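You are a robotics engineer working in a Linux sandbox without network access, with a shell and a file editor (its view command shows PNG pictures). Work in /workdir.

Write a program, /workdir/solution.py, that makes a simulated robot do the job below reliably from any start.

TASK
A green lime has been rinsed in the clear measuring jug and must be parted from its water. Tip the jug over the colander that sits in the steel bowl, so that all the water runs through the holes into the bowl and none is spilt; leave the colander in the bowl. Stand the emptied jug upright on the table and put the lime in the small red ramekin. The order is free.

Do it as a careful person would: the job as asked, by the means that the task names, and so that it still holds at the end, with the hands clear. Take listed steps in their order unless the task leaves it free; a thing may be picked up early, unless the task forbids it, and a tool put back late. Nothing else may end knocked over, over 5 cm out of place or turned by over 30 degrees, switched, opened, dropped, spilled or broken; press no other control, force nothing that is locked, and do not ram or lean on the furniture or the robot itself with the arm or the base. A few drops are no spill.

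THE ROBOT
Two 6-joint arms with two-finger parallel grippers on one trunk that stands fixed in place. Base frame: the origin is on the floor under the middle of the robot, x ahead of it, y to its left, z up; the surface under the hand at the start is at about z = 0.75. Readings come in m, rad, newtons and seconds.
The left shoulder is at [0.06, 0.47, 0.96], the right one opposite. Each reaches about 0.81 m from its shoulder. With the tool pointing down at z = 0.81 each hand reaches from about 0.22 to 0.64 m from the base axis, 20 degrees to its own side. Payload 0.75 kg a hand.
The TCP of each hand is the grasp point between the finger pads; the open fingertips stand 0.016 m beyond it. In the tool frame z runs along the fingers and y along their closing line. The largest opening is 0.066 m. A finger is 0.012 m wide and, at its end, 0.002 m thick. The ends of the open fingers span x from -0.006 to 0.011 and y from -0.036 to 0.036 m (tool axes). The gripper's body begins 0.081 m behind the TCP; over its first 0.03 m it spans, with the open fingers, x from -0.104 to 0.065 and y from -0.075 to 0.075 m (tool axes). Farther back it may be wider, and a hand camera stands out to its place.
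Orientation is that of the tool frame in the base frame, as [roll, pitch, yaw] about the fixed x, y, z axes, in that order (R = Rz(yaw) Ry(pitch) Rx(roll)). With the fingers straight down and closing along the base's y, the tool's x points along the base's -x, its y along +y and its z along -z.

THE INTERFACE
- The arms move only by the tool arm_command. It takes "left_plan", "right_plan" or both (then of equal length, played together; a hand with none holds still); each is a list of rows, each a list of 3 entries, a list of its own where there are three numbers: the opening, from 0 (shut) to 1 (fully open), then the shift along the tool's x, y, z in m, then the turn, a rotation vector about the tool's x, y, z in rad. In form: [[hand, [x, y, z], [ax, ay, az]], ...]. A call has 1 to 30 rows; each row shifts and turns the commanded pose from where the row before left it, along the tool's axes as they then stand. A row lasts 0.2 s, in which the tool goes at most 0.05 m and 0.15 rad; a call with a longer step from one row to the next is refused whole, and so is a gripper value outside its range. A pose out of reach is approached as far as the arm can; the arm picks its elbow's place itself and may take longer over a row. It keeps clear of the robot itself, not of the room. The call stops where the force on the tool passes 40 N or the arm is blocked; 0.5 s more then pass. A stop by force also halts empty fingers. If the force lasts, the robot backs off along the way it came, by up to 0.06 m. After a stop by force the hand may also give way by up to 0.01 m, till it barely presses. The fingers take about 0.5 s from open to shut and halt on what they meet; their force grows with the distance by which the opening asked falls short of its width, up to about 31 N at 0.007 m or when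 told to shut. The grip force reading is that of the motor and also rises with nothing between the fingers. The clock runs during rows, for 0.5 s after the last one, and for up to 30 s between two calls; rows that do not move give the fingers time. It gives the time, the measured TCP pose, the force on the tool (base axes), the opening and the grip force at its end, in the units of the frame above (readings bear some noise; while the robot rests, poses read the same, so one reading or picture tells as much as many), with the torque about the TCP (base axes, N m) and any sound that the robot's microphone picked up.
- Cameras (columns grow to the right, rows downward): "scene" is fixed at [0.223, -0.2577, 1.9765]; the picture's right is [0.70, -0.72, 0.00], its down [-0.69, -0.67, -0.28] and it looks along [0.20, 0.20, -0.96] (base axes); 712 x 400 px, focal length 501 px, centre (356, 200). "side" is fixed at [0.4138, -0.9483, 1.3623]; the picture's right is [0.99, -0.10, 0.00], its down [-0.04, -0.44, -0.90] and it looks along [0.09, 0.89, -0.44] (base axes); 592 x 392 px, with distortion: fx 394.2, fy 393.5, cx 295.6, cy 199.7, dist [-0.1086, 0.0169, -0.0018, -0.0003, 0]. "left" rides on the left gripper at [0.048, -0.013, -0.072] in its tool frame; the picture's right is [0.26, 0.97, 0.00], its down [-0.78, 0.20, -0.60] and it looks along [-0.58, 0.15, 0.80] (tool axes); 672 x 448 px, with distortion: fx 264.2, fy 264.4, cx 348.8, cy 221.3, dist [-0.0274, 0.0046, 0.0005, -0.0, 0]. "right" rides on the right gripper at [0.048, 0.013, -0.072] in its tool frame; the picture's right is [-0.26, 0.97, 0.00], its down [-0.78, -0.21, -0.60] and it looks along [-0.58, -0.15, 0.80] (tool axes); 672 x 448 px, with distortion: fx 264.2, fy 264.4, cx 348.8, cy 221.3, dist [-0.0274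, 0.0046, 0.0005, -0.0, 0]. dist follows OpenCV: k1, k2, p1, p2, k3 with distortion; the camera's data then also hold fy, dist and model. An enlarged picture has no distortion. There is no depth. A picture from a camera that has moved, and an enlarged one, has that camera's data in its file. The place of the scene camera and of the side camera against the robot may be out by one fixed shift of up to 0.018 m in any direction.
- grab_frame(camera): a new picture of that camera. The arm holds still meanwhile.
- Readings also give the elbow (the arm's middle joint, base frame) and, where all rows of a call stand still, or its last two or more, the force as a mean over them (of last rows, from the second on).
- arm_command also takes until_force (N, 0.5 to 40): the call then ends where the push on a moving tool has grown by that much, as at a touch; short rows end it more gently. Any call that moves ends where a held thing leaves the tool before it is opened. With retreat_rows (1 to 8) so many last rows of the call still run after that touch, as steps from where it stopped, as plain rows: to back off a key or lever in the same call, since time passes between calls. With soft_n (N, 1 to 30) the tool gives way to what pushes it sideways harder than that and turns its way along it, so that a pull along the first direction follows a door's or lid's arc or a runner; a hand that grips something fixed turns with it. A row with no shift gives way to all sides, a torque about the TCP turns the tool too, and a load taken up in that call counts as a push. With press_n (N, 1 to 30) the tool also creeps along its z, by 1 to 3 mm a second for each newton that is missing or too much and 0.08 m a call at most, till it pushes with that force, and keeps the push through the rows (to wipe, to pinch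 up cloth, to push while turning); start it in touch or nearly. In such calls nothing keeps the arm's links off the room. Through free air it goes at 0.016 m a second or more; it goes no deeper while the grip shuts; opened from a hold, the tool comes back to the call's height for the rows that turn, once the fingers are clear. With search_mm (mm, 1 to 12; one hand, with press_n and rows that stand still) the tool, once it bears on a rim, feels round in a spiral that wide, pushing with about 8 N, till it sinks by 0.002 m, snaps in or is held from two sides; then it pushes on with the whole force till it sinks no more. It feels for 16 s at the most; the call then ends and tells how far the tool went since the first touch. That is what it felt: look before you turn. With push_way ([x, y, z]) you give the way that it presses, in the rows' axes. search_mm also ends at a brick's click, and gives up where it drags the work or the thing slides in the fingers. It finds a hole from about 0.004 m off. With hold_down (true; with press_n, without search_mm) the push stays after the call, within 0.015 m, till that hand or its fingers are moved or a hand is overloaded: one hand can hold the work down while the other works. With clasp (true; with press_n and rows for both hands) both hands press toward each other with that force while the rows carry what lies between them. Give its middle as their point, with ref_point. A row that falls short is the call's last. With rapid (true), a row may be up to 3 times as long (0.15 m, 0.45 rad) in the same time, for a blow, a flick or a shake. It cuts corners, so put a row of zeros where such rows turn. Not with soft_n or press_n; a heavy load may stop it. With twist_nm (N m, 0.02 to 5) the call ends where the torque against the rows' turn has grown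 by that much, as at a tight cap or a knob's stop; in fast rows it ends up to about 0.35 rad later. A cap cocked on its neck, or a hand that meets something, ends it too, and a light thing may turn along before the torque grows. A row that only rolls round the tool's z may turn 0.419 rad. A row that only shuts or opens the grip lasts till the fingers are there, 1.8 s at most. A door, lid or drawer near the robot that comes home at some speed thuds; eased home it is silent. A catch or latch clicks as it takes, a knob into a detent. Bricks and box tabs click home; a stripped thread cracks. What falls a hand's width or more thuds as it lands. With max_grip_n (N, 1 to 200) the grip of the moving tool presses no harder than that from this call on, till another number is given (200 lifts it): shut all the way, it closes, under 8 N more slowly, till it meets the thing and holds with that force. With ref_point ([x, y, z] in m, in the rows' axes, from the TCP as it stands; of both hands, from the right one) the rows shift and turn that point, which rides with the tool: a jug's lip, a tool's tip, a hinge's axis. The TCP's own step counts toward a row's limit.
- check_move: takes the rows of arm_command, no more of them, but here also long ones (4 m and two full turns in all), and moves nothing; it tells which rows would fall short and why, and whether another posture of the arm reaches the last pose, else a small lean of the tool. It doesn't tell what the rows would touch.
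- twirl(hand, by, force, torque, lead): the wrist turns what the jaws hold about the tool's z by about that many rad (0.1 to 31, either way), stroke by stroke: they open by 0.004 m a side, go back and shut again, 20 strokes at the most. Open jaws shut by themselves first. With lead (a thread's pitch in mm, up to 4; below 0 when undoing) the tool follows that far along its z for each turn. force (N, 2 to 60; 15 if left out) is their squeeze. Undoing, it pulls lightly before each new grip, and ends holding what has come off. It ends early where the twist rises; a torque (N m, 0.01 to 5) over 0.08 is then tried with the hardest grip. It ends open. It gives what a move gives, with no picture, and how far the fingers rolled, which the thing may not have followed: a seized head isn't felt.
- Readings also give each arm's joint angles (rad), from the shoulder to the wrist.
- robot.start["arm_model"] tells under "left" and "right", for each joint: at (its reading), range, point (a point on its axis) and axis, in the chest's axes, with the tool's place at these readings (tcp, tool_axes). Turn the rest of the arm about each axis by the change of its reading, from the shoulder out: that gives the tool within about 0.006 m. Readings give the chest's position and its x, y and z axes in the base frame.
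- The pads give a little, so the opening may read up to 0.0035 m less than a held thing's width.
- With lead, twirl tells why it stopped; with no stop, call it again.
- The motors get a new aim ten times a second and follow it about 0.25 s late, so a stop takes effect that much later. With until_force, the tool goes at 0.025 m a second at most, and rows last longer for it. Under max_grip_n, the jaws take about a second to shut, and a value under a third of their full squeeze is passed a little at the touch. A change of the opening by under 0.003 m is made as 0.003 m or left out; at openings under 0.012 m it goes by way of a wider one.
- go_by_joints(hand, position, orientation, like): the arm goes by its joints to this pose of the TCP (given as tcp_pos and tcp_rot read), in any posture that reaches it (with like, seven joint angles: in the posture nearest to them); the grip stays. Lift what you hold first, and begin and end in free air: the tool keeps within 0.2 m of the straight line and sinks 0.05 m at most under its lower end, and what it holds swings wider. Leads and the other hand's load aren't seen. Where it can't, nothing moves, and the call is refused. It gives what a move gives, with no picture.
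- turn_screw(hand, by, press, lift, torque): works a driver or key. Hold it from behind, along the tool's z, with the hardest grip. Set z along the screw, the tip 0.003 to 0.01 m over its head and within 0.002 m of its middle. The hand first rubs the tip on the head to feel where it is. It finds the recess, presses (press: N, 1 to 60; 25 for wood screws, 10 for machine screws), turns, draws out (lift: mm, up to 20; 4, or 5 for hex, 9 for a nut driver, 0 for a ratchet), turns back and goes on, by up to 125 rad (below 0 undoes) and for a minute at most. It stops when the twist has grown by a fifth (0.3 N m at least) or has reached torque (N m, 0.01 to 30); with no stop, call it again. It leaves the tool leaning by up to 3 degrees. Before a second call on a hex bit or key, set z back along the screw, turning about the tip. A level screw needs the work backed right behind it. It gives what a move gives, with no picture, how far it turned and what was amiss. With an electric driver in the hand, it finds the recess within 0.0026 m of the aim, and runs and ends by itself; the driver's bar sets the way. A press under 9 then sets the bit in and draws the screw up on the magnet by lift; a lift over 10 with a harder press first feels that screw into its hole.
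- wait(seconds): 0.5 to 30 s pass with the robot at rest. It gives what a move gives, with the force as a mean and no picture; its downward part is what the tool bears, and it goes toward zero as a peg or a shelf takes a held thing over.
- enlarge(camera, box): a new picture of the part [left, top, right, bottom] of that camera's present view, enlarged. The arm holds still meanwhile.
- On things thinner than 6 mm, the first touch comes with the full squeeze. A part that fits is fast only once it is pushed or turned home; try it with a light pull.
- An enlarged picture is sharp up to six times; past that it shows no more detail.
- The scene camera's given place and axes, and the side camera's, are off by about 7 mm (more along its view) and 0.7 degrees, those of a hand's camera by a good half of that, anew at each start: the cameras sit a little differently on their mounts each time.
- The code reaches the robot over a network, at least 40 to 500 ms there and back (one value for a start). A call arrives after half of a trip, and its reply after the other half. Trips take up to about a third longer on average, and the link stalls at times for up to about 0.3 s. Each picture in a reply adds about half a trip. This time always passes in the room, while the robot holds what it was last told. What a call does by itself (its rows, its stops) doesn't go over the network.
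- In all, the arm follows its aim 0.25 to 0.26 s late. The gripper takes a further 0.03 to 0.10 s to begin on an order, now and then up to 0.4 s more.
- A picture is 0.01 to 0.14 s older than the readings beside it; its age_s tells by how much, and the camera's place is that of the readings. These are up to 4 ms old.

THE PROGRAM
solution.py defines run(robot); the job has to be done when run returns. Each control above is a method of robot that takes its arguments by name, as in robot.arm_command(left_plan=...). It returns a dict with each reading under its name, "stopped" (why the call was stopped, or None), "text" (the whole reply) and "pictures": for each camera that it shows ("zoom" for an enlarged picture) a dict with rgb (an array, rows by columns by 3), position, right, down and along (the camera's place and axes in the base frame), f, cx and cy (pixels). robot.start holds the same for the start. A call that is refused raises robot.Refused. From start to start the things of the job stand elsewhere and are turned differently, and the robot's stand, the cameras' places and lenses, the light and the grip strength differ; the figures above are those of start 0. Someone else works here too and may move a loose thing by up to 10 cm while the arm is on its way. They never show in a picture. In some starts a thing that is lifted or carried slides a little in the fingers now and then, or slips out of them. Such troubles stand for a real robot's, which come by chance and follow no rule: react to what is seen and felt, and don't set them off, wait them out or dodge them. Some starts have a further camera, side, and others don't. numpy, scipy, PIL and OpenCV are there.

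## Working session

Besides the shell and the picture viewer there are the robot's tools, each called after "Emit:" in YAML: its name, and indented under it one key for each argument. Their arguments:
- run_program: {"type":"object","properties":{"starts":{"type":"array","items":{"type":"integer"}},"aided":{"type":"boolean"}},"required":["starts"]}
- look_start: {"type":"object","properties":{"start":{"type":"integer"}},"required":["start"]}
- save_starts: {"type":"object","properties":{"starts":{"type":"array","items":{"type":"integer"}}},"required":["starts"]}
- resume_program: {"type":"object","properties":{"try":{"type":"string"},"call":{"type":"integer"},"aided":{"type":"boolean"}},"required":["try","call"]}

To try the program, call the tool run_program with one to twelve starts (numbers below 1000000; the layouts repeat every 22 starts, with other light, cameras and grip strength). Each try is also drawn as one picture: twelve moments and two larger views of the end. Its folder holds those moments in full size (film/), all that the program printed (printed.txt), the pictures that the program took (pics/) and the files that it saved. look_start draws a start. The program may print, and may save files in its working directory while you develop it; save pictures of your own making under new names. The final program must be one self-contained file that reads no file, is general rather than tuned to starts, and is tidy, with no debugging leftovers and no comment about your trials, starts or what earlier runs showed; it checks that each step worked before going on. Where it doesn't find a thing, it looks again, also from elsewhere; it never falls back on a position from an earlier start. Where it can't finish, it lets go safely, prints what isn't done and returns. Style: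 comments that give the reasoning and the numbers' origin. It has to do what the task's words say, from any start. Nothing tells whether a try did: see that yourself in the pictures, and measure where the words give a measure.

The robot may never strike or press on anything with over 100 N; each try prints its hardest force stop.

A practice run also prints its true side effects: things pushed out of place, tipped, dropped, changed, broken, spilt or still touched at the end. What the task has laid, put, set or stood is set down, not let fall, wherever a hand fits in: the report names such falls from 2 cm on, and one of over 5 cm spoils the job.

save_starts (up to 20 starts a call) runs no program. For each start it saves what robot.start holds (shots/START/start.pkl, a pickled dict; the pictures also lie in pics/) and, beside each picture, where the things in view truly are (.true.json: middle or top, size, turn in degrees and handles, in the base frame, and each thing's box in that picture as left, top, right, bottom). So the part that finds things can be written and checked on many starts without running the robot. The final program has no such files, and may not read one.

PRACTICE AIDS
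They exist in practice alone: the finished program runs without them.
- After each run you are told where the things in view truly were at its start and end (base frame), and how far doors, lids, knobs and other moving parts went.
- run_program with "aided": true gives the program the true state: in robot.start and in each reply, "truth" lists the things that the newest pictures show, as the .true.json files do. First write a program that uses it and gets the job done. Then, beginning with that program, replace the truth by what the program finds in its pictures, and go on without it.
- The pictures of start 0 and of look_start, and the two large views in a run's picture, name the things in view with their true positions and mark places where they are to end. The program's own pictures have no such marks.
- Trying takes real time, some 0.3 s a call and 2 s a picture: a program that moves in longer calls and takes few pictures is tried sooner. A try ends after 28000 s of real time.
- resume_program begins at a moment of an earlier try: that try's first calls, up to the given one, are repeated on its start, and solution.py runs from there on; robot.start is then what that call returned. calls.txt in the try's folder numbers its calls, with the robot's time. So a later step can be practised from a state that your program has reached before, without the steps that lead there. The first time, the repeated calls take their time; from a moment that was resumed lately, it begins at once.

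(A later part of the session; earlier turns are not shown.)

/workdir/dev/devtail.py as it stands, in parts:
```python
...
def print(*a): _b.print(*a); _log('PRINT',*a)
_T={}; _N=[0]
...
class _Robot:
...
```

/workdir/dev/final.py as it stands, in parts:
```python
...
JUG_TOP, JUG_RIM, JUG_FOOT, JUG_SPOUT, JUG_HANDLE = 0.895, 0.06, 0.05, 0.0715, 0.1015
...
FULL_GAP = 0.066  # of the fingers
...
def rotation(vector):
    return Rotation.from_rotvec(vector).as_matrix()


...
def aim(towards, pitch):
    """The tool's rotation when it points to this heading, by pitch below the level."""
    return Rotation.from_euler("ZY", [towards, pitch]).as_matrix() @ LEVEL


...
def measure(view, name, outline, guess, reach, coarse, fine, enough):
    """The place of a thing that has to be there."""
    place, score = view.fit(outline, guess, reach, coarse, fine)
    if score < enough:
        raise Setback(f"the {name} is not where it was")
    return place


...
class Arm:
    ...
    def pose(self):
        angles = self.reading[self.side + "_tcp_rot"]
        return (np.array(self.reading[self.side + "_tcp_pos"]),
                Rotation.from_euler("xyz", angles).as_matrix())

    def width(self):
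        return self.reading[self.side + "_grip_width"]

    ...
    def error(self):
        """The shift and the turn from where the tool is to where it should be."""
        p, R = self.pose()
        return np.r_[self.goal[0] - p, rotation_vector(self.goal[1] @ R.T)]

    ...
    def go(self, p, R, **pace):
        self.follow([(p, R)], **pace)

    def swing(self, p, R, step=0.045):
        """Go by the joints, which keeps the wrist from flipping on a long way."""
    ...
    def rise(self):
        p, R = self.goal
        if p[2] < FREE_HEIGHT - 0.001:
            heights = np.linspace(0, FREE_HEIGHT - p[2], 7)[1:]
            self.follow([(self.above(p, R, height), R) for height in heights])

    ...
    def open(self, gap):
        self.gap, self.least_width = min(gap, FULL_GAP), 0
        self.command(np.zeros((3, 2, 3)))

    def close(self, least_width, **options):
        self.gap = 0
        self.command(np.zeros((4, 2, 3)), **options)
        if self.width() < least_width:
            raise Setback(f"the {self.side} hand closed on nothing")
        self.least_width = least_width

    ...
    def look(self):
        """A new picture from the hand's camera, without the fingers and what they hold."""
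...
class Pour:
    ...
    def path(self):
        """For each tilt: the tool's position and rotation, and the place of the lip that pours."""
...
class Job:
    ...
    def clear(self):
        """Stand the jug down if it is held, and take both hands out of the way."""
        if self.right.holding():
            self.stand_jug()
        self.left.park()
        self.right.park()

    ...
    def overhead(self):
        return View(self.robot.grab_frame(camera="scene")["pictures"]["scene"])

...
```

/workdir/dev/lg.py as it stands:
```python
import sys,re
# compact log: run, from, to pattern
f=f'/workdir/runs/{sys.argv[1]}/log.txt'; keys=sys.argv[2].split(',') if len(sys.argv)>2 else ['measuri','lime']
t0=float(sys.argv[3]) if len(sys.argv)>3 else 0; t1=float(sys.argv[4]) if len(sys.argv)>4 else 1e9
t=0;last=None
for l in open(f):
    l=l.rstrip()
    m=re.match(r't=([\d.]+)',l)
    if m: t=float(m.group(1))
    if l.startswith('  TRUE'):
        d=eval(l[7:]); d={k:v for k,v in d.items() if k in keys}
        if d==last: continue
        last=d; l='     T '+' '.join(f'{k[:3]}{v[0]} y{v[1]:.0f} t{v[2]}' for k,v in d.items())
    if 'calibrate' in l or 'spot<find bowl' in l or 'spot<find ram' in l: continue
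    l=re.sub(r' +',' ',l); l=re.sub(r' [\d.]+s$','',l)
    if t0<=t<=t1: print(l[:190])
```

Emit:
run_program:
  starts: [2,4,5,6,7,10,15,16,13,14]
  aided: true

```text
start 2: the program ran to its end; ended at 267 s after 155 calls; force stops 0; side effects: none; picture: runs/015_start2/film.png
truly, at the start (base frame, m): measuring jug middle [0.384, -0.235, 0.822], turned 90.0 degrees; steel mixing bowl middle [0.424, 0.03, 0.812], turned 90.0 degrees; side table top top [0.47, 0.03, 0.75], turned 90.0 degrees; lime middle [0.384, -0.25, 0.777], turned 90.0 degrees; ramekin middle [0.324, 0.422, 0.773], turned 104.0 degrees; colander middle [0.424, 0.03, 0.824], turned 90.0 degrees
truly, at the end (base frame, m): measuring jug middle [0.383, -0.231, 0.822], turned 90.0 degrees; steel mixing bowl middle [0.424, 0.03, 0.812], turned 90.0 degrees; side table top top [0.47, 0.03, 0.75], turned 90.0 degrees; lime middle [0.376, -0.254, 0.777], turned -163.0 degrees; ramekin middle [0.324, 0.422, 0.773], turned 104.0 degrees; colander middle [0.424, 0.03, 0.824], turned 90.0 degrees
0 (48, 65, 0.026) [ 0.  3. -1.] |  27.1 t2 w4.9 | fast |  25.1 t2 w4.9 |  26.2 t2 w4.9 |  24.5 t1 w4.9
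1 (48, 78, 0.04) [ 0.  5. -1.] |  41.7 t1 w4.2 | slow |  39.4 t2 w4.2 |  40.1 t2 w4.2 |  39.5 t2 w4.2
2 (48, 80, 0.058) [ 0.  2. -1.] |  58.5 t0 w3.6 | fast |  57.6 t2 w3.6 |  58.4 t2 w3.6 |  57.6 t2 w3.6
3 (48, 65, 0.026)  25.3 t1 w4.9 | slow |  24.7 t1 w4.9 |  25.4 t1 w4.9 |  24.2 t1 w4.9
4 (48, 78, 0.04)  42.8 t1 w4.2 | fast |  41.0 t2 w4.2 |  41.8 t2 w4.2 |  41.5 t2 w4.2
5 (48, 80, 0.058)  59.9 t0 w3.2 | slow |  58.6 t2 w3.2 |  60.0 t2 w3.2 |  59.0 t2 w3.2
6 (48, 65, 0.026)  28.1 t2 w5.5 | fast |  25.5 t2 w5.2 |  26.5 t2 w5.2 |  24.7 t2 w5.2
7 (48, 78, 0.04)  42.4 t1 w4.2 | slow |  40.9 t2 w4.2 |  40.9 t2 w4.2 |  41.3 t2 w4.2
8 (48, 80, 0.058)  59.1 t0 w3.2 | fast |  58.5 t2 w3.2 |  59.1 t2 w3.2 |  57.8 t2 w3.2
9 (48, 65, 0.026)  25.6 t1 w4.9 | slow |  24.9 t1 w4.9 |  25.1 t1 w4.9 |  24.4 t1 w4.9
10 (48, 78, 0.04)  42.1 t1 w4.2 | fast |  40.3 t2 w4.0 |  39.7 t2 w4.0 |  39.9 t2 w4.0
11 (48, 80, 0.058)  61.3 t0 w3.9 | slow |  60.9 t2 w3.9 |  61.5 t1 w3.9 |  60.5 t2 w3.9

start 4: the program ran to its end; ended at 250 s after 137 calls; force stops 3, the hardest at 44 N; side effects: spilled 4 ml or g; something was spilt; picture: runs/015_start4/film.png
truly, at the start (base frame, m): measuring jug middle [0.38, -0.189, 0.822], turned 90.0 degrees; steel mixing bowl middle [0.42, 0.076, 0.812], turned 90.0 degrees; side table top top [0.52, -0.02, 0.75], turned 90.0 degrees; lime middle [0.38, -0.204, 0.777], turned 90.0 degrees; ramekin middle [0.428, 0.294, 0.773], turned 171.0 degrees; colander middle [0.42, 0.076, 0.824], turned 90.0 degrees
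truly, at the end (base frame, m): measuring jug middle [0.384, -0.188, 0.822], turned 80.0 degrees; steel mixing bowl middle [0.42, 0.076, 0.812], turned 90.0 degrees; side table top top [0.52, -0.02, 0.75], turned 90.0 degrees; lime middle [0.384, -0.201, 0.779], turned -148.0 degrees; ramekin middle [0.428, 0.294, 0.773], turned 171.0 degrees; colander middle [0.42, 0.076, 0.824], turned 90.0 degrees
0 (48, 65, 0.026) [ 6. -2. -1.] |  25.2 t0 w4.7 | fast |  21.7 t6 w4.7 | the right hand lost what it held
1 (48, 78, 0.04) [ 9.  0. -1.] |  42.5 t0 w4.6 | slow |  39.2 t6 w4.2 | the right hand lost what it held
2 (48, 80, 0.058) [ 8.  0. -1.] |  61.5 t0 w4.7 | fast |  58.2 t6 w4.2 |  57.5 t8 w3.6 |  56.1 t8 w3.6
3 (48, 65, 0.026)  26.1 t1 w4.6 | slow |  23.1 t4 w4.7 |  22.5 t5 w4.7 |  22.6 t5 w4.7
4 (48, 78, 0.04)  42.7 t0 w4.6 | fast |  38.6 t6 w4.2 |  11.7 t8 w4.0 |  13.6 t5 w4.0
5 (48, 80, 0.058)  59.4 t0 w4.6 | slow |  56.2 t5 w4.2 |   5.7 t8 w2.7 |  12.0 t2 w3.6 | the right arm is blocked
6 (48, 65, 0.026)  29.5 t0 w5.3 | fast |  25.9 t5 w4.9 |  26.0 t5 w4.7 |  26.4 t5 w4.7
7 (48, 78, 0.04)  43.8 t0 w4.6 | slow |  39.7 t6 w4.4 |  39.6 t7 w4.4 |  33.1 t8 w4.0
8 (48, 80, 0.058)  61.9 t0 w4.4 | fast |  57.8 t5 w4.4 |  58.9 t5 w4.4 |  57.9 t5 w4.4
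9 (48, 65, 0.026)  23.5 t0 w3.4 | slow |  22.4 t2 w3.4 |  21.8 t2 w3.4 |  21.0 t2 w3.4
10 (48, 78, 0.04)  43.0 t0 w4.6 | fast |  38.6 t6 w4.2 |  38.8 t7 w4.2 |  38.8 t6 w4.2
11 (48, 80, 0.058)  62.2 t0 w4.6 | slow |  33.7 t2 w3.2 |  29.7 t8 w2.7 |  31.1 t6 w2.7

start 5: the program ran to its end; ended at 311 s after 155 calls; force stops 0; side effects: none; picture: runs/015_start5/film.png
truly, at the start (base frame, m): measuring jug middle [0.467, -0.235, 0.822], turned 90.0 degrees; steel mixing bowl middle [0.507, 0.03, 0.812], turned 90.0 degrees; side table top top [0.47, 0.03, 0.75], turned 90.0 degrees; lime middle [0.467, -0.25, 0.777], turned 90.0 degrees; ramekin middle [0.473, 0.385, 0.773], turned 25.0 degrees; colander middle [0.507, 0.03, 0.824], turned 90.0 degrees
truly, at the end (base frame, m): measuring jug middle [0.464, -0.232, 0.822], turned 88.0 degrees; steel mixing bowl middle [0.507, 0.03, 0.812], turned 90.0 degrees; side table top top [0.47, 0.03, 0.75], turned 90.0 degrees; lime middle [0.464, -0.258, 0.777], turned 64.0 degrees; ramekin middle [0.473, 0.385, 0.773], turned 25.0 degrees; colander middle [0.507, 0.03, 0.824], turned 90.0 degrees
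0 (48, 65, 0.026) [ 0.  2. -1.] |  26.5 t1 w5.2 | fast |  24.6 t1 w5.3 |  25.2 t2 w5.2 |  24.5 t2 w5.2
1 (48, 78, 0.04) [ 3.  2. -3.] |  46.1 t1 w4.6 | slow |  43.3 t2 w4.6 |  43.9 t2 w4.6 |  43.5 t2 w4.6
2 (48, 80, 0.058) [ 2.  0. -2.] |  62.2 t0 w4.3 | fast |  59.6 t2 w4.4 |  60.5 t2 w4.4 |  60.1 t2 w4.4
3 (48, 65, 0.026)  26.1 t1 w5.2 | slow |  24.7 t1 w5.3 |  24.3 t1 w5.3 |  24.3 t2 w5.3
4 (48, 78, 0.04)  43.6 t0 w4.4 | fast |  40.8 t2 w4.4 |  41.1 t2 w4.4 |  41.8 t2 w4.4
5 (48, 80, 0.058)  61.7 t0 w3.8 | slow |  59.5 t2 w3.8 |  59.3 t2 w3.8 |  60.0 t2 w3.8
6 (48, 65, 0.026)  27.4 t1 w5.4 | fast |  25.1 t2 w5.3 |  25.3 t2 w5.3 |  24.7 t2 w5.3
7 (48, 78, 0.04)  45.2 t1 w4.3 | slow |  43.0 t2 w4.3 |  43.1 t2 w4.3 |  43.6 t2 w4.3
8 (48, 80, 0.058)  60.9 t1 w3.8 | fast |  58.9 t2 w3.8 |  58.7 t2 w3.8 |  58.2 t3 w3.8
9 (48, 65, 0.026)  27.4 t1 w5.5 | slow |  25.3 t2 w5.4 |  25.6 t2 w5.4 |  25.1 t2 w5.4
10 (48, 78, 0.04)  45.7 t1 w4.4 | fast |  42.6 t2 w4.4 |  43.8 t2 w4.4 |  43.0 t2 w4.4
11 (48, 80, 0.058)  61.3 t0 w4.2 | slow |  59.6 t2 w4.0 |  60.5 t2 w4.1 |  60.2 t2 w4.1

start 6: the program ran to its end; ended at 319 s after 157 calls; force stops 0; side effects: none; picture: runs/015_start6/film.png
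truly, at the start (base frame, m): measuring jug middle [0.482, -0.185, 0.822], turned 90.0 degrees; steel mixing bowl middle [0.522, 0.08, 0.812], turned 90.0 degrees; side table top top [0.47, 0.08, 0.75], turned 90.0 degrees; lime middle [0.482, -0.2, 0.777], turned 90.0 degrees; ramekin middle [0.47, 0.429, 0.773], turned -99.0 degrees; colander middle [0.522, 0.08, 0.824], turned 90.0 degrees
truly, at the end (base frame, m): measuring jug middle [0.475, -0.168, 0.822], turned 104.0 degrees; steel mixing bowl middle [0.522, 0.08, 0.812], turned 90.0 degrees; side table top top [0.47, 0.08, 0.75], turned 90.0 degrees; lime middle [0.481, -0.185, 0.78], turned -30.0 degrees; ramekin middle [0.47, 0.429, 0.773], turned -99.0 degrees; colander middle [0.522, 0.08, 0.824], turned 90.0 degrees
0 (48, 65, 0.026) [ 3.  3. -3.] |  32.0 t2 w6.2 | fast |  30.7 t7 w3.6 |  32.0 t8 w3.6 |  33.0 t9 w3.4
1 (48, 78, 0.04) [-3.  8. -1.] |  46.8 t6 w3.6 | slow |  45.7 t4 w3.4 |  46.2 t5 w3.4 |  48.4 t7 w3.4
2 (48, 80, 0.058) [-2.  6. -2.] |  64.2 t2 w4.2 | fast |  63.9 t2 w4.2 |  64.9 t3 w4.2 |  66.4 t4 w4.2
3 (48, 65, 0.026)  30.7 t2 w6.0 | slow |  28.0 t2 w5.7 |  29.6 t4 w5.2 |  32.5 t7 w4.7
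4 (48, 78, 0.04)  42.9 t4 w4.4 | fast |  39.8 t2 w3.9 |  41.1 t4 w3.9 |  42.5 t5 w3.6
5 (48, 80, 0.058)  63.9 t1 w4.7 | slow |  63.3 t1 w4.7 |  64.7 t2 w4.7 |  64.7 t2 w4.7
6 (48, 65, 0.026)  28.4 t1 w5.7 | fast |  28.3 t4 w4.4 |  29.1 t5 w4.4 |  29.2 t6 w3.9
7 (48, 78, 0.04)  42.4 t1 w4.4 | slow |  42.1 t1 w4.4 |  43.2 t2 w4.4 |  44.5 t4 w4.4
8 (48, 80, 0.058)  62.3 t1 w4.7 | fast |  62.9 t1 w4.7 |  63.8 t2 w4.4 |  63.8 t2 w4.4
9 (48, 65, 0.026)  31.0 t4 w5.5 | slow |  29.2 t5 w3.9 |  30.9 t7 w3.6 |  31.5 t7 w3.4
10 (48, 78, 0.04)  46.2 t5 w3.6 | fast |  43.8 t3 w3.6 |  45.2 t4 w3.6 |  47.1 t7 w3.6
11 (48, 80, 0.058)  64.2 t3 w4.2 | slow |  62.9 t3 w4.2 |  63.9 t4 w4.2 |  64.7 t4 w3.9

start 7: the program ran to its end; ended at 256 s after 145 calls; force stops 0; side effects: none; picture: runs/015_start7/film.png
truly, at the start (base frame, m): measuring jug middle [0.38, -0.11, 0.822], turned 90.0 degrees; steel mixing bowl middle [0.42, 0.155, 0.812], turned 90.0 degrees; side table top top [0.52, 0.03, 0.75], turned 90.0 degrees; lime middle [0.38, -0.125, 0.777], turned 90.0 degrees; ramekin middle [0.481, 0.408, 0.773], turned -165.0 degrees; colander middle [0.42, 0.155, 0.824], turned 90.0 degrees
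truly, at the end (base frame, m): measuring jug middle [0.383, -0.104, 0.822], turned 84.0 degrees; steel mixing bowl middle [0.42, 0.155, 0.812], turned 90.0 degrees; side table top top [0.52, 0.03, 0.75], turned 90.0 degrees; lime middle [0.386, -0.125, 0.78], turned 7.0 degrees; ramekin middle [0.481, 0.408, 0.773], turned -165.0 degrees; colander middle [0.42, 0.155, 0.824], turned 90.0 degrees
0 (48, 65, 0.026) [-2. -5. -4.] |  32.6 t3 w5.4 | fast |  29.2 t2 w5.1 |  29.9 t2 w5.1 |  30.2 t3 w5.1
1 (48, 78, 0.04) [-3. -3. -4.] |  45.1 t1 w3.2 | slow |  43.9 t1 w3.2 |  44.6 t1 w3.2 |  44.0 t1 w3.2
2 (48, 80, 0.058) [-3. -3. -3.] |  62.2 t0 w3.2 | fast |  61.8 t1 w3.2 |  62.3 t1 w3.2 |  61.7 t1 w3.2
3 (48, 65, 0.026)  29.9 t1 w5.4 | slow |  27.3 t2 w5.1 |  28.4 t2 w5.1 |  27.5 t2 w5.1
4 (48, 78, 0.04)  45.0 t1 w3.2 | fast |  43.6 t1 w3.2 |  44.3 t1 w3.2 |  44.2 t1 w3.2
5 (48, 80, 0.058)  61.1 t0 w3.8 | slow |  60.4 t2 w3.5 |  58.1 t2 w2.6 |  56.4 t3 w2.6
6 (48, 65, 0.026)  29.4 t2 w5.1 | fast |  26.9 t1 w5.1 |  26.2 t4 w4.8 |  25.5 t4 w4.8
7 (48, 78, 0.04)  46.5 t0 w3.8 | slow |  44.3 t1 w3.8 |  45.4 t1 w3.8 |  43.5 t4 w2.9
8 (48, 80, 0.058)  62.3 t1 w2.9 | fast |  62.5 t1 w2.9 | the right hand lost what it held
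9 (48, 65, 0.026)  29.3 t0 w4.8 | slow |  28.2 t1 w4.8 |  29.1 t2 w4.8 |  24.4 t5 w4.2
10 (48, 78, 0.04)  44.1 t1 w3.2 | fast |  43.2 t1 w2.9 |  43.4 t0 w2.9 |  42.3 t1 w2.9
11 (48, 80, 0.058)  62.0 t0 w2.9 | slow |  62.4 t1 w2.9 |  14.9 t3 w2.9 |  17.3 t1 w2.9

start 10: the program ran to its end; ended at 282 s after 156 calls; force stops 0; side effects: none; picture: runs/015_start10/film.png
truly, at the start (base frame, m): measuring jug middle [0.431, -0.285, 0.822], turned 90.0 degrees; steel mixing bowl middle [0.471, -0.02, 0.812], turned 90.0 degrees; side table top top [0.67, -0.02, 0.75], turned 90.0 degrees; lime middle [0.431, -0.3, 0.777], turned 90.0 degrees; ramekin middle [0.491, 0.294, 0.773], turned -54.0 degrees; colander middle [0.471, -0.02, 0.824], turned 90.0 degrees
truly, at the end (base frame, m): measuring jug middle [0.433, -0.276, 0.822], turned 96.0 degrees; steel mixing bowl middle [0.471, -0.02, 0.812], turned 90.0 degrees; side table top top [0.67, -0.02, 0.75], turned 90.0 degrees; lime middle [0.433, -0.284, 0.781], turned 65.0 degrees; ramekin middle [0.491, 0.294, 0.773], turned -54.0 degrees; colander middle [0.471, -0.02, 0.824], turned 90.0 degrees
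0 (48, 65, 0.026) [0. 3. 5.] |  21.5 t2 w4.3 | fast |  17.9 t3 w4.3 |  17.7 t2 w4.3 |  18.2 t3 w4.3
1 (48, 78, 0.04) [3. 8. 2.] |  39.3 t0 w4.7 | slow |  36.6 t3 w3.7 |  36.7 t3 w3.7 |  37.4 t3 w3.7
2 (48, 80, 0.058) [3. 9. 1.] |  58.1 t0 w4.0 | fast |  56.1 t2 w4.0 |  56.6 t2 w4.0 |  56.9 t2 w3.7
3 (48, 65, 0.026)  20.5 t0 w4.3 | slow |  17.2 t4 w4.3 |  17.2 t3 w4.3 |  17.2 t3 w4.3
4 (48, 78, 0.04)  39.9 t0 w4.0 | fast |  37.6 t3 w3.7 |  37.8 t3 w3.7 |  37.8 t3 w3.7
5 (48, 80, 0.058)  59.1 t0 w4.7 | slow |  57.2 t2 w4.0 |  57.1 t2 w4.0 |  58.1 t2 w4.0
6 (48, 65, 0.026)  20.3 t1 w4.3 | fast |  16.6 t3 w4.3 |  17.1 t3 w4.3 |  17.1 t3 w4.3
7 (48, 78, 0.04)  39.0 t0 w4.3 | slow |  36.5 t4 w4.0 |  36.4 t3 w4.0 |  37.7 t3 w4.0
8 (48, 80, 0.058)  57.9 t0 w4.7 | fast |  55.5 t3 w4.0 |  56.4 t2 w4.0 |  57.0 t2 w4.0
9 (48, 65, 0.026)  23.0 t0 w4.7 | slow |  19.2 t4 w4.3 |  19.0 t3 w4.3 |  19.6 t3 w4.3
10 (48, 78, 0.04)  38.3 t0 w4.0 | fast |  35.2 t3 w3.7 |  36.0 t3 w3.7 |  36.6 t3 w3.7
11 (48, 80, 0.058)  59.8 t0 w4.0 | slow |  58.2 t2 w4.0 |  58.2 t2 w4.0 |  59.0 t2 w4.0

start 15: the program ran to its end; ended at 305 s after 155 calls; force stops 0; side effects: none; picture: runs/015_start15/film.png
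truly, at the start (base frame, m): measuring jug middle [0.43, -0.161, 0.822], turned 90.0 degrees; steel mixing bowl middle [0.47, 0.104, 0.812], turned 90.0 degrees; side table top top [0.57, -0.02, 0.75], turned 90.0 degrees; lime middle [0.43, -0.176, 0.777], turned 90.0 degrees; ramekin middle [0.31, 0.38, 0.773], turned 53.0 degrees; colander middle [0.47, 0.104, 0.824], turned 90.0 degrees
truly, at the end (base frame, m): measuring jug middle [0.424, -0.155, 0.822], turned 91.0 degrees; steel mixing bowl middle [0.47, 0.104, 0.812], turned 90.0 degrees; side table top top [0.57, -0.02, 0.75], turned 90.0 degrees; lime middle [0.424, -0.165, 0.779], turned -46.0 degrees; ramekin middle [0.31, 0.38, 0.773], turned 53.0 degrees; colander middle [0.47, 0.104, 0.824], turned 90.0 degrees
0 (48, 65, 0.026) [0. 8. 1.] |  25.8 t0 w4.9 | fast |  23.5 t2 w4.8 |  24.1 t2 w4.8 |  24.5 t2 w4.5
1 (48, 78, 0.04) [ 6. 15. -2.] |  44.0 t1 w2.9 | slow |  42.7 t0 w2.9 |  43.3 t1 w2.9 |  43.0 t1 w2.9
2 (48, 80, 0.058) [0. 9. 0.] |  61.4 t0 w4.1 | fast |  58.8 t3 w4.1 |  58.3 t2 w4.1 |  59.2 t3 w4.1
3 (48, 65, 0.026)  25.7 t1 w4.9 | slow |  24.0 t2 w4.8 |  23.3 t2 w4.8 |  23.6 t2 w4.8
4 (48, 78, 0.04)  44.7 t1 w2.9 | fast |  43.3 t0 w2.9 |  44.1 t1 w2.9 |  44.1 t1 w2.9
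5 (48, 80, 0.058)  58.9 t0 w4.2 | slow |  56.3 t2 w4.2 |  56.7 t1 w4.2 |  57.1 t2 w4.2
6 (48, 65, 0.026)  26.6 t1 w5.0 | fast |  23.5 t3 w5.0 |  23.5 t3 w4.9 |  24.7 t3 w4.9
7 (48, 78, 0.04)  44.5 t2 w2.9 | slow |  44.0 t0 w2.9 |  44.6 t1 w2.9 |  44.4 t2 w2.9
8 (48, 80, 0.058)  59.0 t0 w4.2 | fast |  56.9 t2 w4.3 |  56.8 t1 w4.3 |  57.8 t2 w4.3
9 (48, 65, 0.026)  26.5 t2 w4.6 | slow |  24.4 t1 w4.5 |  24.3 t1 w4.5 |  25.1 t2 w4.5
10 (48, 78, 0.04)  46.4 t2 w3.1 | fast |  44.6 t0 w2.9 |  45.1 t1 w2.9 |  44.8 t1 w2.9
11 (48, 80, 0.058)  58.6 t0 w4.2 | slow |  55.8 t2 w4.2 |  55.9 t2 w4.2 |  57.0 t3 w4.2

start 16: the program ran to its end; ended at 258 s after 149 calls; force stops 0; side effects: something was spilt; picture: runs/015_start16/film.png
truly, at the start (base frame, m): measuring jug middle [0.344, -0.185, 0.822], turned 90.0 degrees; steel mixing bowl middle [0.384, 0.08, 0.812], turned 90.0 degrees; side table top top [0.52, 0.08, 0.75], turned 90.0 degrees; lime middle [0.344, -0.2, 0.777], turned 90.0 degrees; ramekin middle [0.407, 0.403, 0.773], turned 79.0 degrees; colander middle [0.384, 0.08, 0.824], turned 90.0 degrees
truly, at the end (base frame, m): measuring jug middle [0.345, -0.173, 0.822], turned 93.0 degrees; steel mixing bowl middle [0.384, 0.08, 0.812], turned 90.0 degrees; side table top top [0.52, 0.08, 0.75], turned 90.0 degrees; lime middle [0.334, -0.198, 0.777], turned 21.0 degrees; ramekin middle [0.407, 0.403, 0.773], turned 79.0 degrees; colander middle [0.384, 0.08, 0.824], turned 90.0 degrees
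0 (48, 65, 0.026) [-2.  8.  1.] |  26.7 t4 w4.1 | fast |  27.1 t4 w4.1 |  26.4 t4 w4.1 |  25.8 t3 w4.1
1 (48, 78, 0.04) [ 0. 11. -1.] |  44.7 t3 w4.0 | slow |  44.7 t3 w4.0 |  45.5 t4 w4.0 |  45.3 t3 w4.0
2 (48, 80, 0.058) [ 0.  9. -1.] |  60.0 t1 w4.2 | fast |  58.5 t1 w4.3 |  58.0 t1 w4.3 |  59.0 t1 w4.3
3 (48, 65, 0.026)  26.1 t0 w5.1 | slow |  23.8 t3 w5.0 |  23.6 t3 w5.0 |  24.3 t3 w5.0
4 (48, 78, 0.04)  42.0 t0 w4.4 | fast |  39.5 t2 w4.4 |  39.6 t2 w4.4 |  40.0 t3 w4.4
5 (48, 80, 0.058)  60.4 t0 w4.3 | slow |  59.3 t1 w4.4 |  57.2 t4 w3.8 |  57.9 t5 w3.8
6 (48, 65, 0.026)  25.3 t1 w4.7 | fast |  24.3 t1 w4.7 | the right hand lost what it held
7 (48, 78, 0.04)  42.9 t1 w4.5 | slow |  41.2 t1 w4.6 |  41.4 t1 w4.6 |  39.1 t5 w3.9
8 (48, 80, 0.058)  61.3 t0 w4.2 | fast |  60.1 t1 w4.2 |  59.9 t1 w4.2 |  60.1 t2 w4.2
9 (48, 65, 0.026)  24.9 t1 w4.9 | slow |  22.4 t2 w5.0 |  23.2 t1 w5.0 |  22.3 t4 w4.4
10 (48, 78, 0.04)  43.4 t1 w4.4 | fast |  42.1 t1 w4.4 |  41.4 t2 w4.5 |  42.8 t2 w4.5
11 (48, 80, 0.058)  59.3 t1 w4.2 | slow |  59.3 t1 w4.2 |  57.8 t3 w4.1 |  54.1 t6 w3.9

start 13: the program ran to its end; ended at 242 s after 145 calls; force stops 1, the hardest at 41 N; side effects: spilled 10 ml or g; something was spilt; picture: runs/015_start13/film.png
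truly, at the start (base frame, m): measuring jug middle [0.43, -0.225, 0.822], turned 90.0 degrees; steel mixing bowl middle [0.47, 0.04, 0.812], turned 90.0 degrees; side table top top [0.57, -0.02, 0.75], turned 90.0 degrees; lime middle [0.43, -0.24, 0.777], turned 90.0 degrees; ramekin middle [0.332, 0.339, 0.773], turned 23.0 degrees; colander middle [0.47, 0.04, 0.824], turned 90.0 degrees
truly, at the end (base frame, m): measuring jug middle [0.434, -0.211, 0.822], turned 99.0 degrees; steel mixing bowl middle [0.47, 0.04, 0.812], turned 90.0 degrees; side table top top [0.57, -0.02, 0.75], turned 90.0 degrees; lime middle [0.432, -0.224, 0.779], turned -62.0 degrees; ramekin middle [0.332, 0.339, 0.773], turned 23.0 degrees; colander middle [0.47, 0.04, 0.824], turned 90.0 degrees
0 (48, 65, 0.026) [-3.  6.  2.] |  26.4 t4 w4.3 | fast |  26.7 t5 w4.0 |  26.8 t5 w4.0 |  26.4 t5 w3.3
1 (48, 78, 0.04) [-2.  9.  2.] |  40.7 t1 w4.0 | slow |  18.2 t1 w2.6 |  18.1 t1 w2.6 |  19.6 t1 w2.6
2 (48, 80, 0.058) [-2.  8.  0.] |  59.4 t0 w4.0 | fast |  57.0 t1 w4.0 |  57.3 t1 w4.0 |  59.2 t1 w4.0
3 (48, 65, 0.026)  24.5 t4 w4.0 | slow |  23.7 t4 w4.0 |  25.1 t5 w4.0 |  25.3 t4 w3.6
4 (48, 78, 0.04)  40.0 t1 w4.0 | fast |  38.6 t1 w4.0 |  38.5 t1 w4.0 |  39.7 t2 w4.0
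5 (48, 80, 0.058)  59.4 t0 w4.3 | slow |  58.5 t1 w4.0 |  59.1 t0 w4.0 |  58.2 t3 w3.6
6 (48, 65, 0.026)  26.3 t4 w4.3 | fast |  23.6 t3 w4.0 |  26.9 t5 w3.6 |  26.6 t5 w3.6
7 (48, 78, 0.04)  41.8 t1 w4.0 | slow |  39.4 t2 w4.0 |  39.6 t2 w4.0 |  42.5 t3 w4.0
8 (48, 80, 0.058)  59.7 t1 w4.0 | fast |  58.1 t0 w4.0 |  59.3 t1 w4.0 |  58.9 t1 w4.0
9 (48, 65, 0.026)  25.0 t3 w4.3 | slow |  21.8 t1 w4.6 | the right hand lost what it held
10 (48, 78, 0.04)  42.7 t3 w4.0 | fast |  40.2 t2 w4.0 |  41.0 t3 w4.0 |  40.2 t2 w4.0
11 (48, 80, 0.058)  59.4 t0 w4.0 | slow |  57.7 t1 w4.0 |  -2.4 t2 w4.0 |   8.8 t2 w4.0

start 14: the program ran to its end; ended at 280 s after 153 calls; force stops 0; side effects: none; picture: runs/015_start14/film.png
truly, at the start (base frame, m): measuring jug middle [0.366, -0.235, 0.822], turned 90.0 degrees; steel mixing bowl middle [0.406, 0.03, 0.812], turned 90.0 degrees; side table top top [0.57, 0.03, 0.75], turned 90.0 degrees; lime middle [0.366, -0.25, 0.777], turned 90.0 degrees; ramekin middle [0.306, 0.412, 0.773], turned 178.0 degrees; colander middle [0.406, 0.03, 0.824], turned 90.0 degrees
truly, at the end (base frame, m): measuring jug middle [0.369, -0.23, 0.822], turned 84.0 degrees; steel mixing bowl middle [0.406, 0.03, 0.812], turned 90.0 degrees; side table top top [0.57, 0.03, 0.75], turned 90.0 degrees; lime middle [0.373, -0.268, 0.778], turned -158.0 degrees; ramekin middle [0.306, 0.412, 0.773], turned 178.0 degrees; colander middle [0.406, 0.03, 0.824], turned 90.0 degrees
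0 (48, 65, 0.026) [ 0. -2. -1.] |  27.8 t0 w5.1 | fast |  26.0 t3 w5.0 |  26.5 t3 w5.0 |  25.8 t3 w5.0
1 (48, 78, 0.04) [ 5. -2. -2.] |  42.3 t0 w4.2 | slow |  40.6 t3 w4.0 |  41.3 t3 w4.2 |  37.3 t5 w2.7
2 (48, 80, 0.058) [ 3. -2. -1.] |  61.5 t0 w4.2 | fast |  60.3 t3 w3.8 |  61.0 t3 w3.8 |  59.1 t5 w3.4
3 (48, 65, 0.026)  27.6 t0 w5.1 | slow |  25.5 t3 w5.0 |  26.1 t3 w5.0 |  25.0 t3 w5.0
4 (48, 78, 0.04)  42.6 t0 w4.5 | fast |  41.2 t3 w4.3 |  41.7 t3 w4.3 |  41.0 t4 w4.3
5 (48, 80, 0.058)  57.5 t0 w3.8 | slow |  55.5 t3 w3.5 |  56.4 t3 w3.5 |  55.6 t3 w3.5
6 (48, 65, 0.026)  25.5 t1 w5.0 | fast |  23.7 t2 w5.0 |  24.7 t3 w5.0 |  23.4 t2 w5.0
7 (48, 78, 0.04)  46.1 t0 w3.5 | slow |  43.8 t3 w3.4 |  44.7 t3 w3.5 |  43.9 t3 w3.5
8 (48, 80, 0.058)  61.4 t0 w3.7 | fast |  59.0 t3 w3.4 |  59.3 t3 w3.4 |  58.7 t4 w3.4
9 (48, 65, 0.026)  29.2 t1 w5.1 | slow |  26.3 t3 w5.0 |  26.6 t4 w5.0 |  26.5 t4 w5.0
10 (48, 78, 0.04)  45.1 t0 w4.5 | fast |  43.3 t3 w4.3 |  43.2 t3 w4.3 |  40.9 t6 w2.7
11 (48, 80, 0.058)  61.7 t0 w3.8 | slow |  61.2 t2 w3.8 |  61.4 t3 w3.8 |  56.5 t5 w2.6
```

```bash
cd /workdir; for s in 015_start4 015_start7 015_start16 015_start13 014_start13 014_start14; do echo "== $s"; python dev/lg.py $s measuri,jug | grep -B3 -A3 'left the tool' | cut -c1-130 | grep -v GRIP; done; grep -h -B3 -A3 'left the tool' runs/015_start13/calls.txt | head
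```

```text
== 015_start4
 T mea[0.382, -0.191, 0.843] y88 t6
t=18.9 r _exp<run p=[ 0.3449 -0.1682 0.8943] e=[-1.3 0.8 4. ] [-0.1 -0.5 0.5] sag=[2. 1. 6.] D=0.351 F=15 w=0.0047
 T mea[0.358, -0.169, 0.822] y90 t0
 STOPPED stopped in row 4 (right hand): the held thing left the tool; the commanded pose is now the measured one
PRINT 0 (48, 65, 0.026) [ 6. -2. -1.] | 25.2 t0 w4.7 | fast | 21.7 t6 w4.7 | the right hand lost what it held
t=24.2 r _exp<run p=[ 0.3028 -0.164 0.9857] e=[-5.2 -1.9 -3.5] [-0.1 1. -0.2] sag=[-2. -1. 3.] D=0.407 F=16 w=0.0659
--
 T mea[0.359, -0.169, 0.841] y89 t6
t=33.0 r _exp<run p=[ 0.3243 -0.1453 0.8748] e=[ 0.3 -0.6 8.7] [ 0.5 -0.5 0.3] sag=[1. 1. 8.] D=0.395 F=16 w=0.0042
 T mea[0.32, -0.121, 0.822] y93 t0
 STOPPED stopped in row 9 (right hand): the held thing left the tool; the commanded pose is now the measured one
PRINT 1 (48, 78, 0.04) [ 9. 0. -1.] | 42.5 t0 w4.6 | slow | 39.2 t6 w4.2 | the right hand lost what it held
t=38.9 r _exp<run p=[ 0.2632 -0.1166 0.9714] e=[-0.9 -1.1 -6.4] [-0.8 0.6 -0.2] sag=[0. 0. 3.] D=0.423 F=17 w=0.0655
== 015_start7
 T mea[0.367, -0.103, 0.845] y82 t1
t=190.9 r _exp<run p=[ 0.3275 -0.0833 0.8555] e=[4.4 3.6 8.5] [ 0.9 -0.4 -0. ] sag=[4. 2. 7.] D=0.453 F=15 w=0.0029
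 T mea[0.308, -0.058, 0.822] y66 t0
 STOPPED stopped in row 6 (right hand): the held thing left the tool; the commanded pose is now the measured one
PRINT 8 (48, 80, 0.058) 62.3 t1 w2.9 | fast | 62.5 t1 w2.9 | the right hand lost what it held
t=197.4 r _exp<run p=[ 0.2317 -0.0414 0.9893] e=[-3.2 -0.6 -2.5] [ 0.4 0.7 -0.1] sag=[2. 1. 5.] D=0.455 F=21 w=0.0659
== 015_start16
 T mea[0.341, -0.17, 0.848] y91 t1
t=148.7 r _exp<run p=[ 0.3013 -0.1425 0.8967] e=[-0.3 0.6 3. ] [ 0.3 -0.2 0.6] sag=[3. 2. 5.] D=0.345 F=14 w=0.0047
 T mea[0.278, -0.11, 0.822] y93 t0
 STOPPED stopped in row 4 (right hand): the held thing left the tool; the commanded pose is now the measured one
PRINT 6 (48, 65, 0.026) 25.3 t1 w4.7 | fast | 24.3 t1 w4.7 | the right hand lost what it held
t=153.6 r _exp<run p=[ 0.2223 -0.1072 0.9852] e=[-4.8 -2.9 -3. ] [ 0.2 1. -0.3] sag=[-1. -1. 3.] D=0.414 F=16 w=0.0657
== 015_start13
 T mea[0.42, -0.206, 0.844] y102 t1
t=197.6 r _exp<run p=[ 0.3782 -0.1902 0.8952] e=[ 0.6 -1.4 5.3] [ 0.1 -0.9 0.3] sag=[ 2. -0. 7.] D=0.362 F=15 w=0.0046
 T mea[0.337, -0.153, 0.822] y99 t0
 STOPPED stopped in row 12 (right hand): the held thing left the tool; the commanded pose is now the measured one
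PRINT 9 (48, 65, 0.026) 25.0 t3 w4.3 | slow | 21.8 t1 w4.6 | the right hand lost what it held
t=204.3 r _exp<run p=[ 0.2802 -0.1596 0.9868] e=[-3.4 0.2 -4.6] [ 0.3 1.4 -0. ] sag=[-1. 0. 3.] D=0.402 F=4 w=0.066
== 014_start13
 T mea[0.422, -0.207, 0.845] y97 t1
t=196.6 r _exp<run p=[ 0.3746 -0.1842 0.8781] e=[-1.3 -1.8 6.9] [ 0.4 -0.5 -0.2] sag=[ 2. -0. 8.] D=0.441 F=14 w=0.0033
 T mea[0.378, -0.146, 0.822] y99 t0
 STOPPED stopped in row 5 (right hand): the held thing left the tool; the commanded pose is now the measured one
PRINT 9 (48, 90, 0.04) 40.2 t1 w3.3 | 39.9 t1 w3.3 | the right hand lost what it held
t=202.2 r _exp<run p=[ 0.3698 -0.0704 0.985 ] e=[-4. 1.4 -5. ] [-0. 1. 0.4] sag=[-1. 1. 4.] D=0.550 F=22 w=0.066
== 014_start14
 T mea[0.363, -0.233, 0.846] y91 t3
t=106.3 r _exp<run p=[ 0.3249 -0.2119 0.895 ] e=[ 0.8 -0.2 2.5] [ 0.3 -0.5 0.3] sag=[-2. -3. -3.] D=0.310 F=16 w=0.005
 T mea[0.318, -0.194, 0.822] y78 t0
 STOPPED stopped in row 4 (right hand): the held thing left the tool; the commanded pose is now the measured one
PRINT 4 (48, 65, 0.026) 26.6 t0 w5.0 | 24.0 t3 w5.0 | the right hand lost what it held
t=112.1 r _exp<run p=[ 0.2821 -0.1648 0.9792] e=[-0.7 2.2 5.8] [ 0.7 0.1 -0.6] sag=[-2. -1. 2.] D=0.441 F=17 w=0.0658
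```

```bash
cd /workdir; cat > dev/exp_grip.py <<'EOF'

# ======== experiment: how firm is the pinch? ========
def _true_jug():
    T=_T['measuring jug']; c=np.array(T['centre'],float); yaw=np.radians(T['yaw'])
    return c-0.015*rotation(yaw*Z)@X+0.073*Z, yaw+np.pi, T['tilt']
def _pinch(kind):
    around,pitch,depth=np.radians(kind[0]),np.radians(kind[1]),kind[2]
    R=aim(np.pi/2+around,pitch); out=R[:,1]; along=np.cross(out,Z)
    R=rotation(-0.069*along)@R
    return (JUG_RIM-0.002-0.069*depth)*out+(0.005+0.6*depth/np.tan(pitch))*along-depth*Z,R
KINDS=[(48,65,0.026),(48,65,0.04),(48,65,0.052)]
def _exp(robot):
    job=Job(robot); arm=job.right; job.clear()
    job.overhead(); home,yaw0,_=_true_jug(); off=None
    for k in range(CYCLES):
        kind=KINDS[k%len(KINDS)]; pp,RR=_pinch(kind)
        def grasp(c,yaw): S=rotation(yaw*Z); return c+S@pp,S@RR
        c,yaw,_=_true_jug(); out=[]
        try:
            p,R=grasp(c,yaw); arm.swing(p-0.13*R[:,2],R)
            if off is None:
                arm.go(p-0.12*R[:,2],R)
                seen=measure(arm.look(),"jug",rim_outline,c,[0.021,0.021,0.009],0.003,0.0015,0.1)
                seen[2]=(seen[2]+JUG_TOP)/2; off=seen-c; print(np.round(1000*off))
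            p,R=grasp(c+off,yaw); arm.go(p-0.06*R[:,2],R); arm.go(p,R,step=0.02,learn=False)
            d=lambda:_true_jug()[0][2]-arm.pose()[0][2]
            rel=lambda:'%3.0f t%d w%.0f'%(1000*d(),_true_jug()[2],1000*arm.width())
            arm.close(0.001); out.append(rel()+' y%+.0f'%((np.degrees(_true_jug()[1]-yaw)+180)%360-180)); d0=d(); slid=False
            for h in np.arange(0.02,0.161,0.02):
                arm.go(p+h*Z,R,step=0.01); out.append(rel())
                if d()<d0-0.015: slid=True; break
            if slid:
                out.append('SLID at %.2f'%h); p=p+(d0-d())*Z; top=min(h-(d0-d()),0.025)
                if h-(d0-d())>0.025: arm.go(p+0.025*Z,R,step=0.015)
            else:
                p,R=grasp(home+off,yaw0); arm.go(p+0.025*Z,R); top=0.025
            for height in np.arange(top-0.01,-0.04,-0.008):
                arm.go(p+height*Z,R,learn=False)
                if arm.error()[2]<-0.005: break
            arm.goal=arm.pose()[0],R
        except Setback as why:
            out.append('LOST moved %s'%np.round(1000*(_true_jug()[0]-c)))
        print(k,kind[2],'|'.join(out))
        arm.open(FULL_GAP); arm.rise()
        if _true_jug()[2]>10: break
CYCLES=12
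def run(robot): _exp(_Robot(robot))
EOF
python - <<'EOF'
import sys; sys.path.insert(0,'/workdir/dev')
exec(open('/workdir/dev/final.py').read())
around,pitch=np.radians([48,65]); R=aim(np.pi/2+around,pitch); out=R[:,1]; along=np.cross(out,Z)
print('along.z_tool',along@R[:,2],'normal z',(rotation(-0.069*along)@R)[:,1])
EOF
cat dev/final.py dev/devtail.py dev/exp_grip.py > solution.py
```

```text
along.z_tool 0.4226182617406992 normal z [-0.66753837 -0.74137647 -0.06894526]
```

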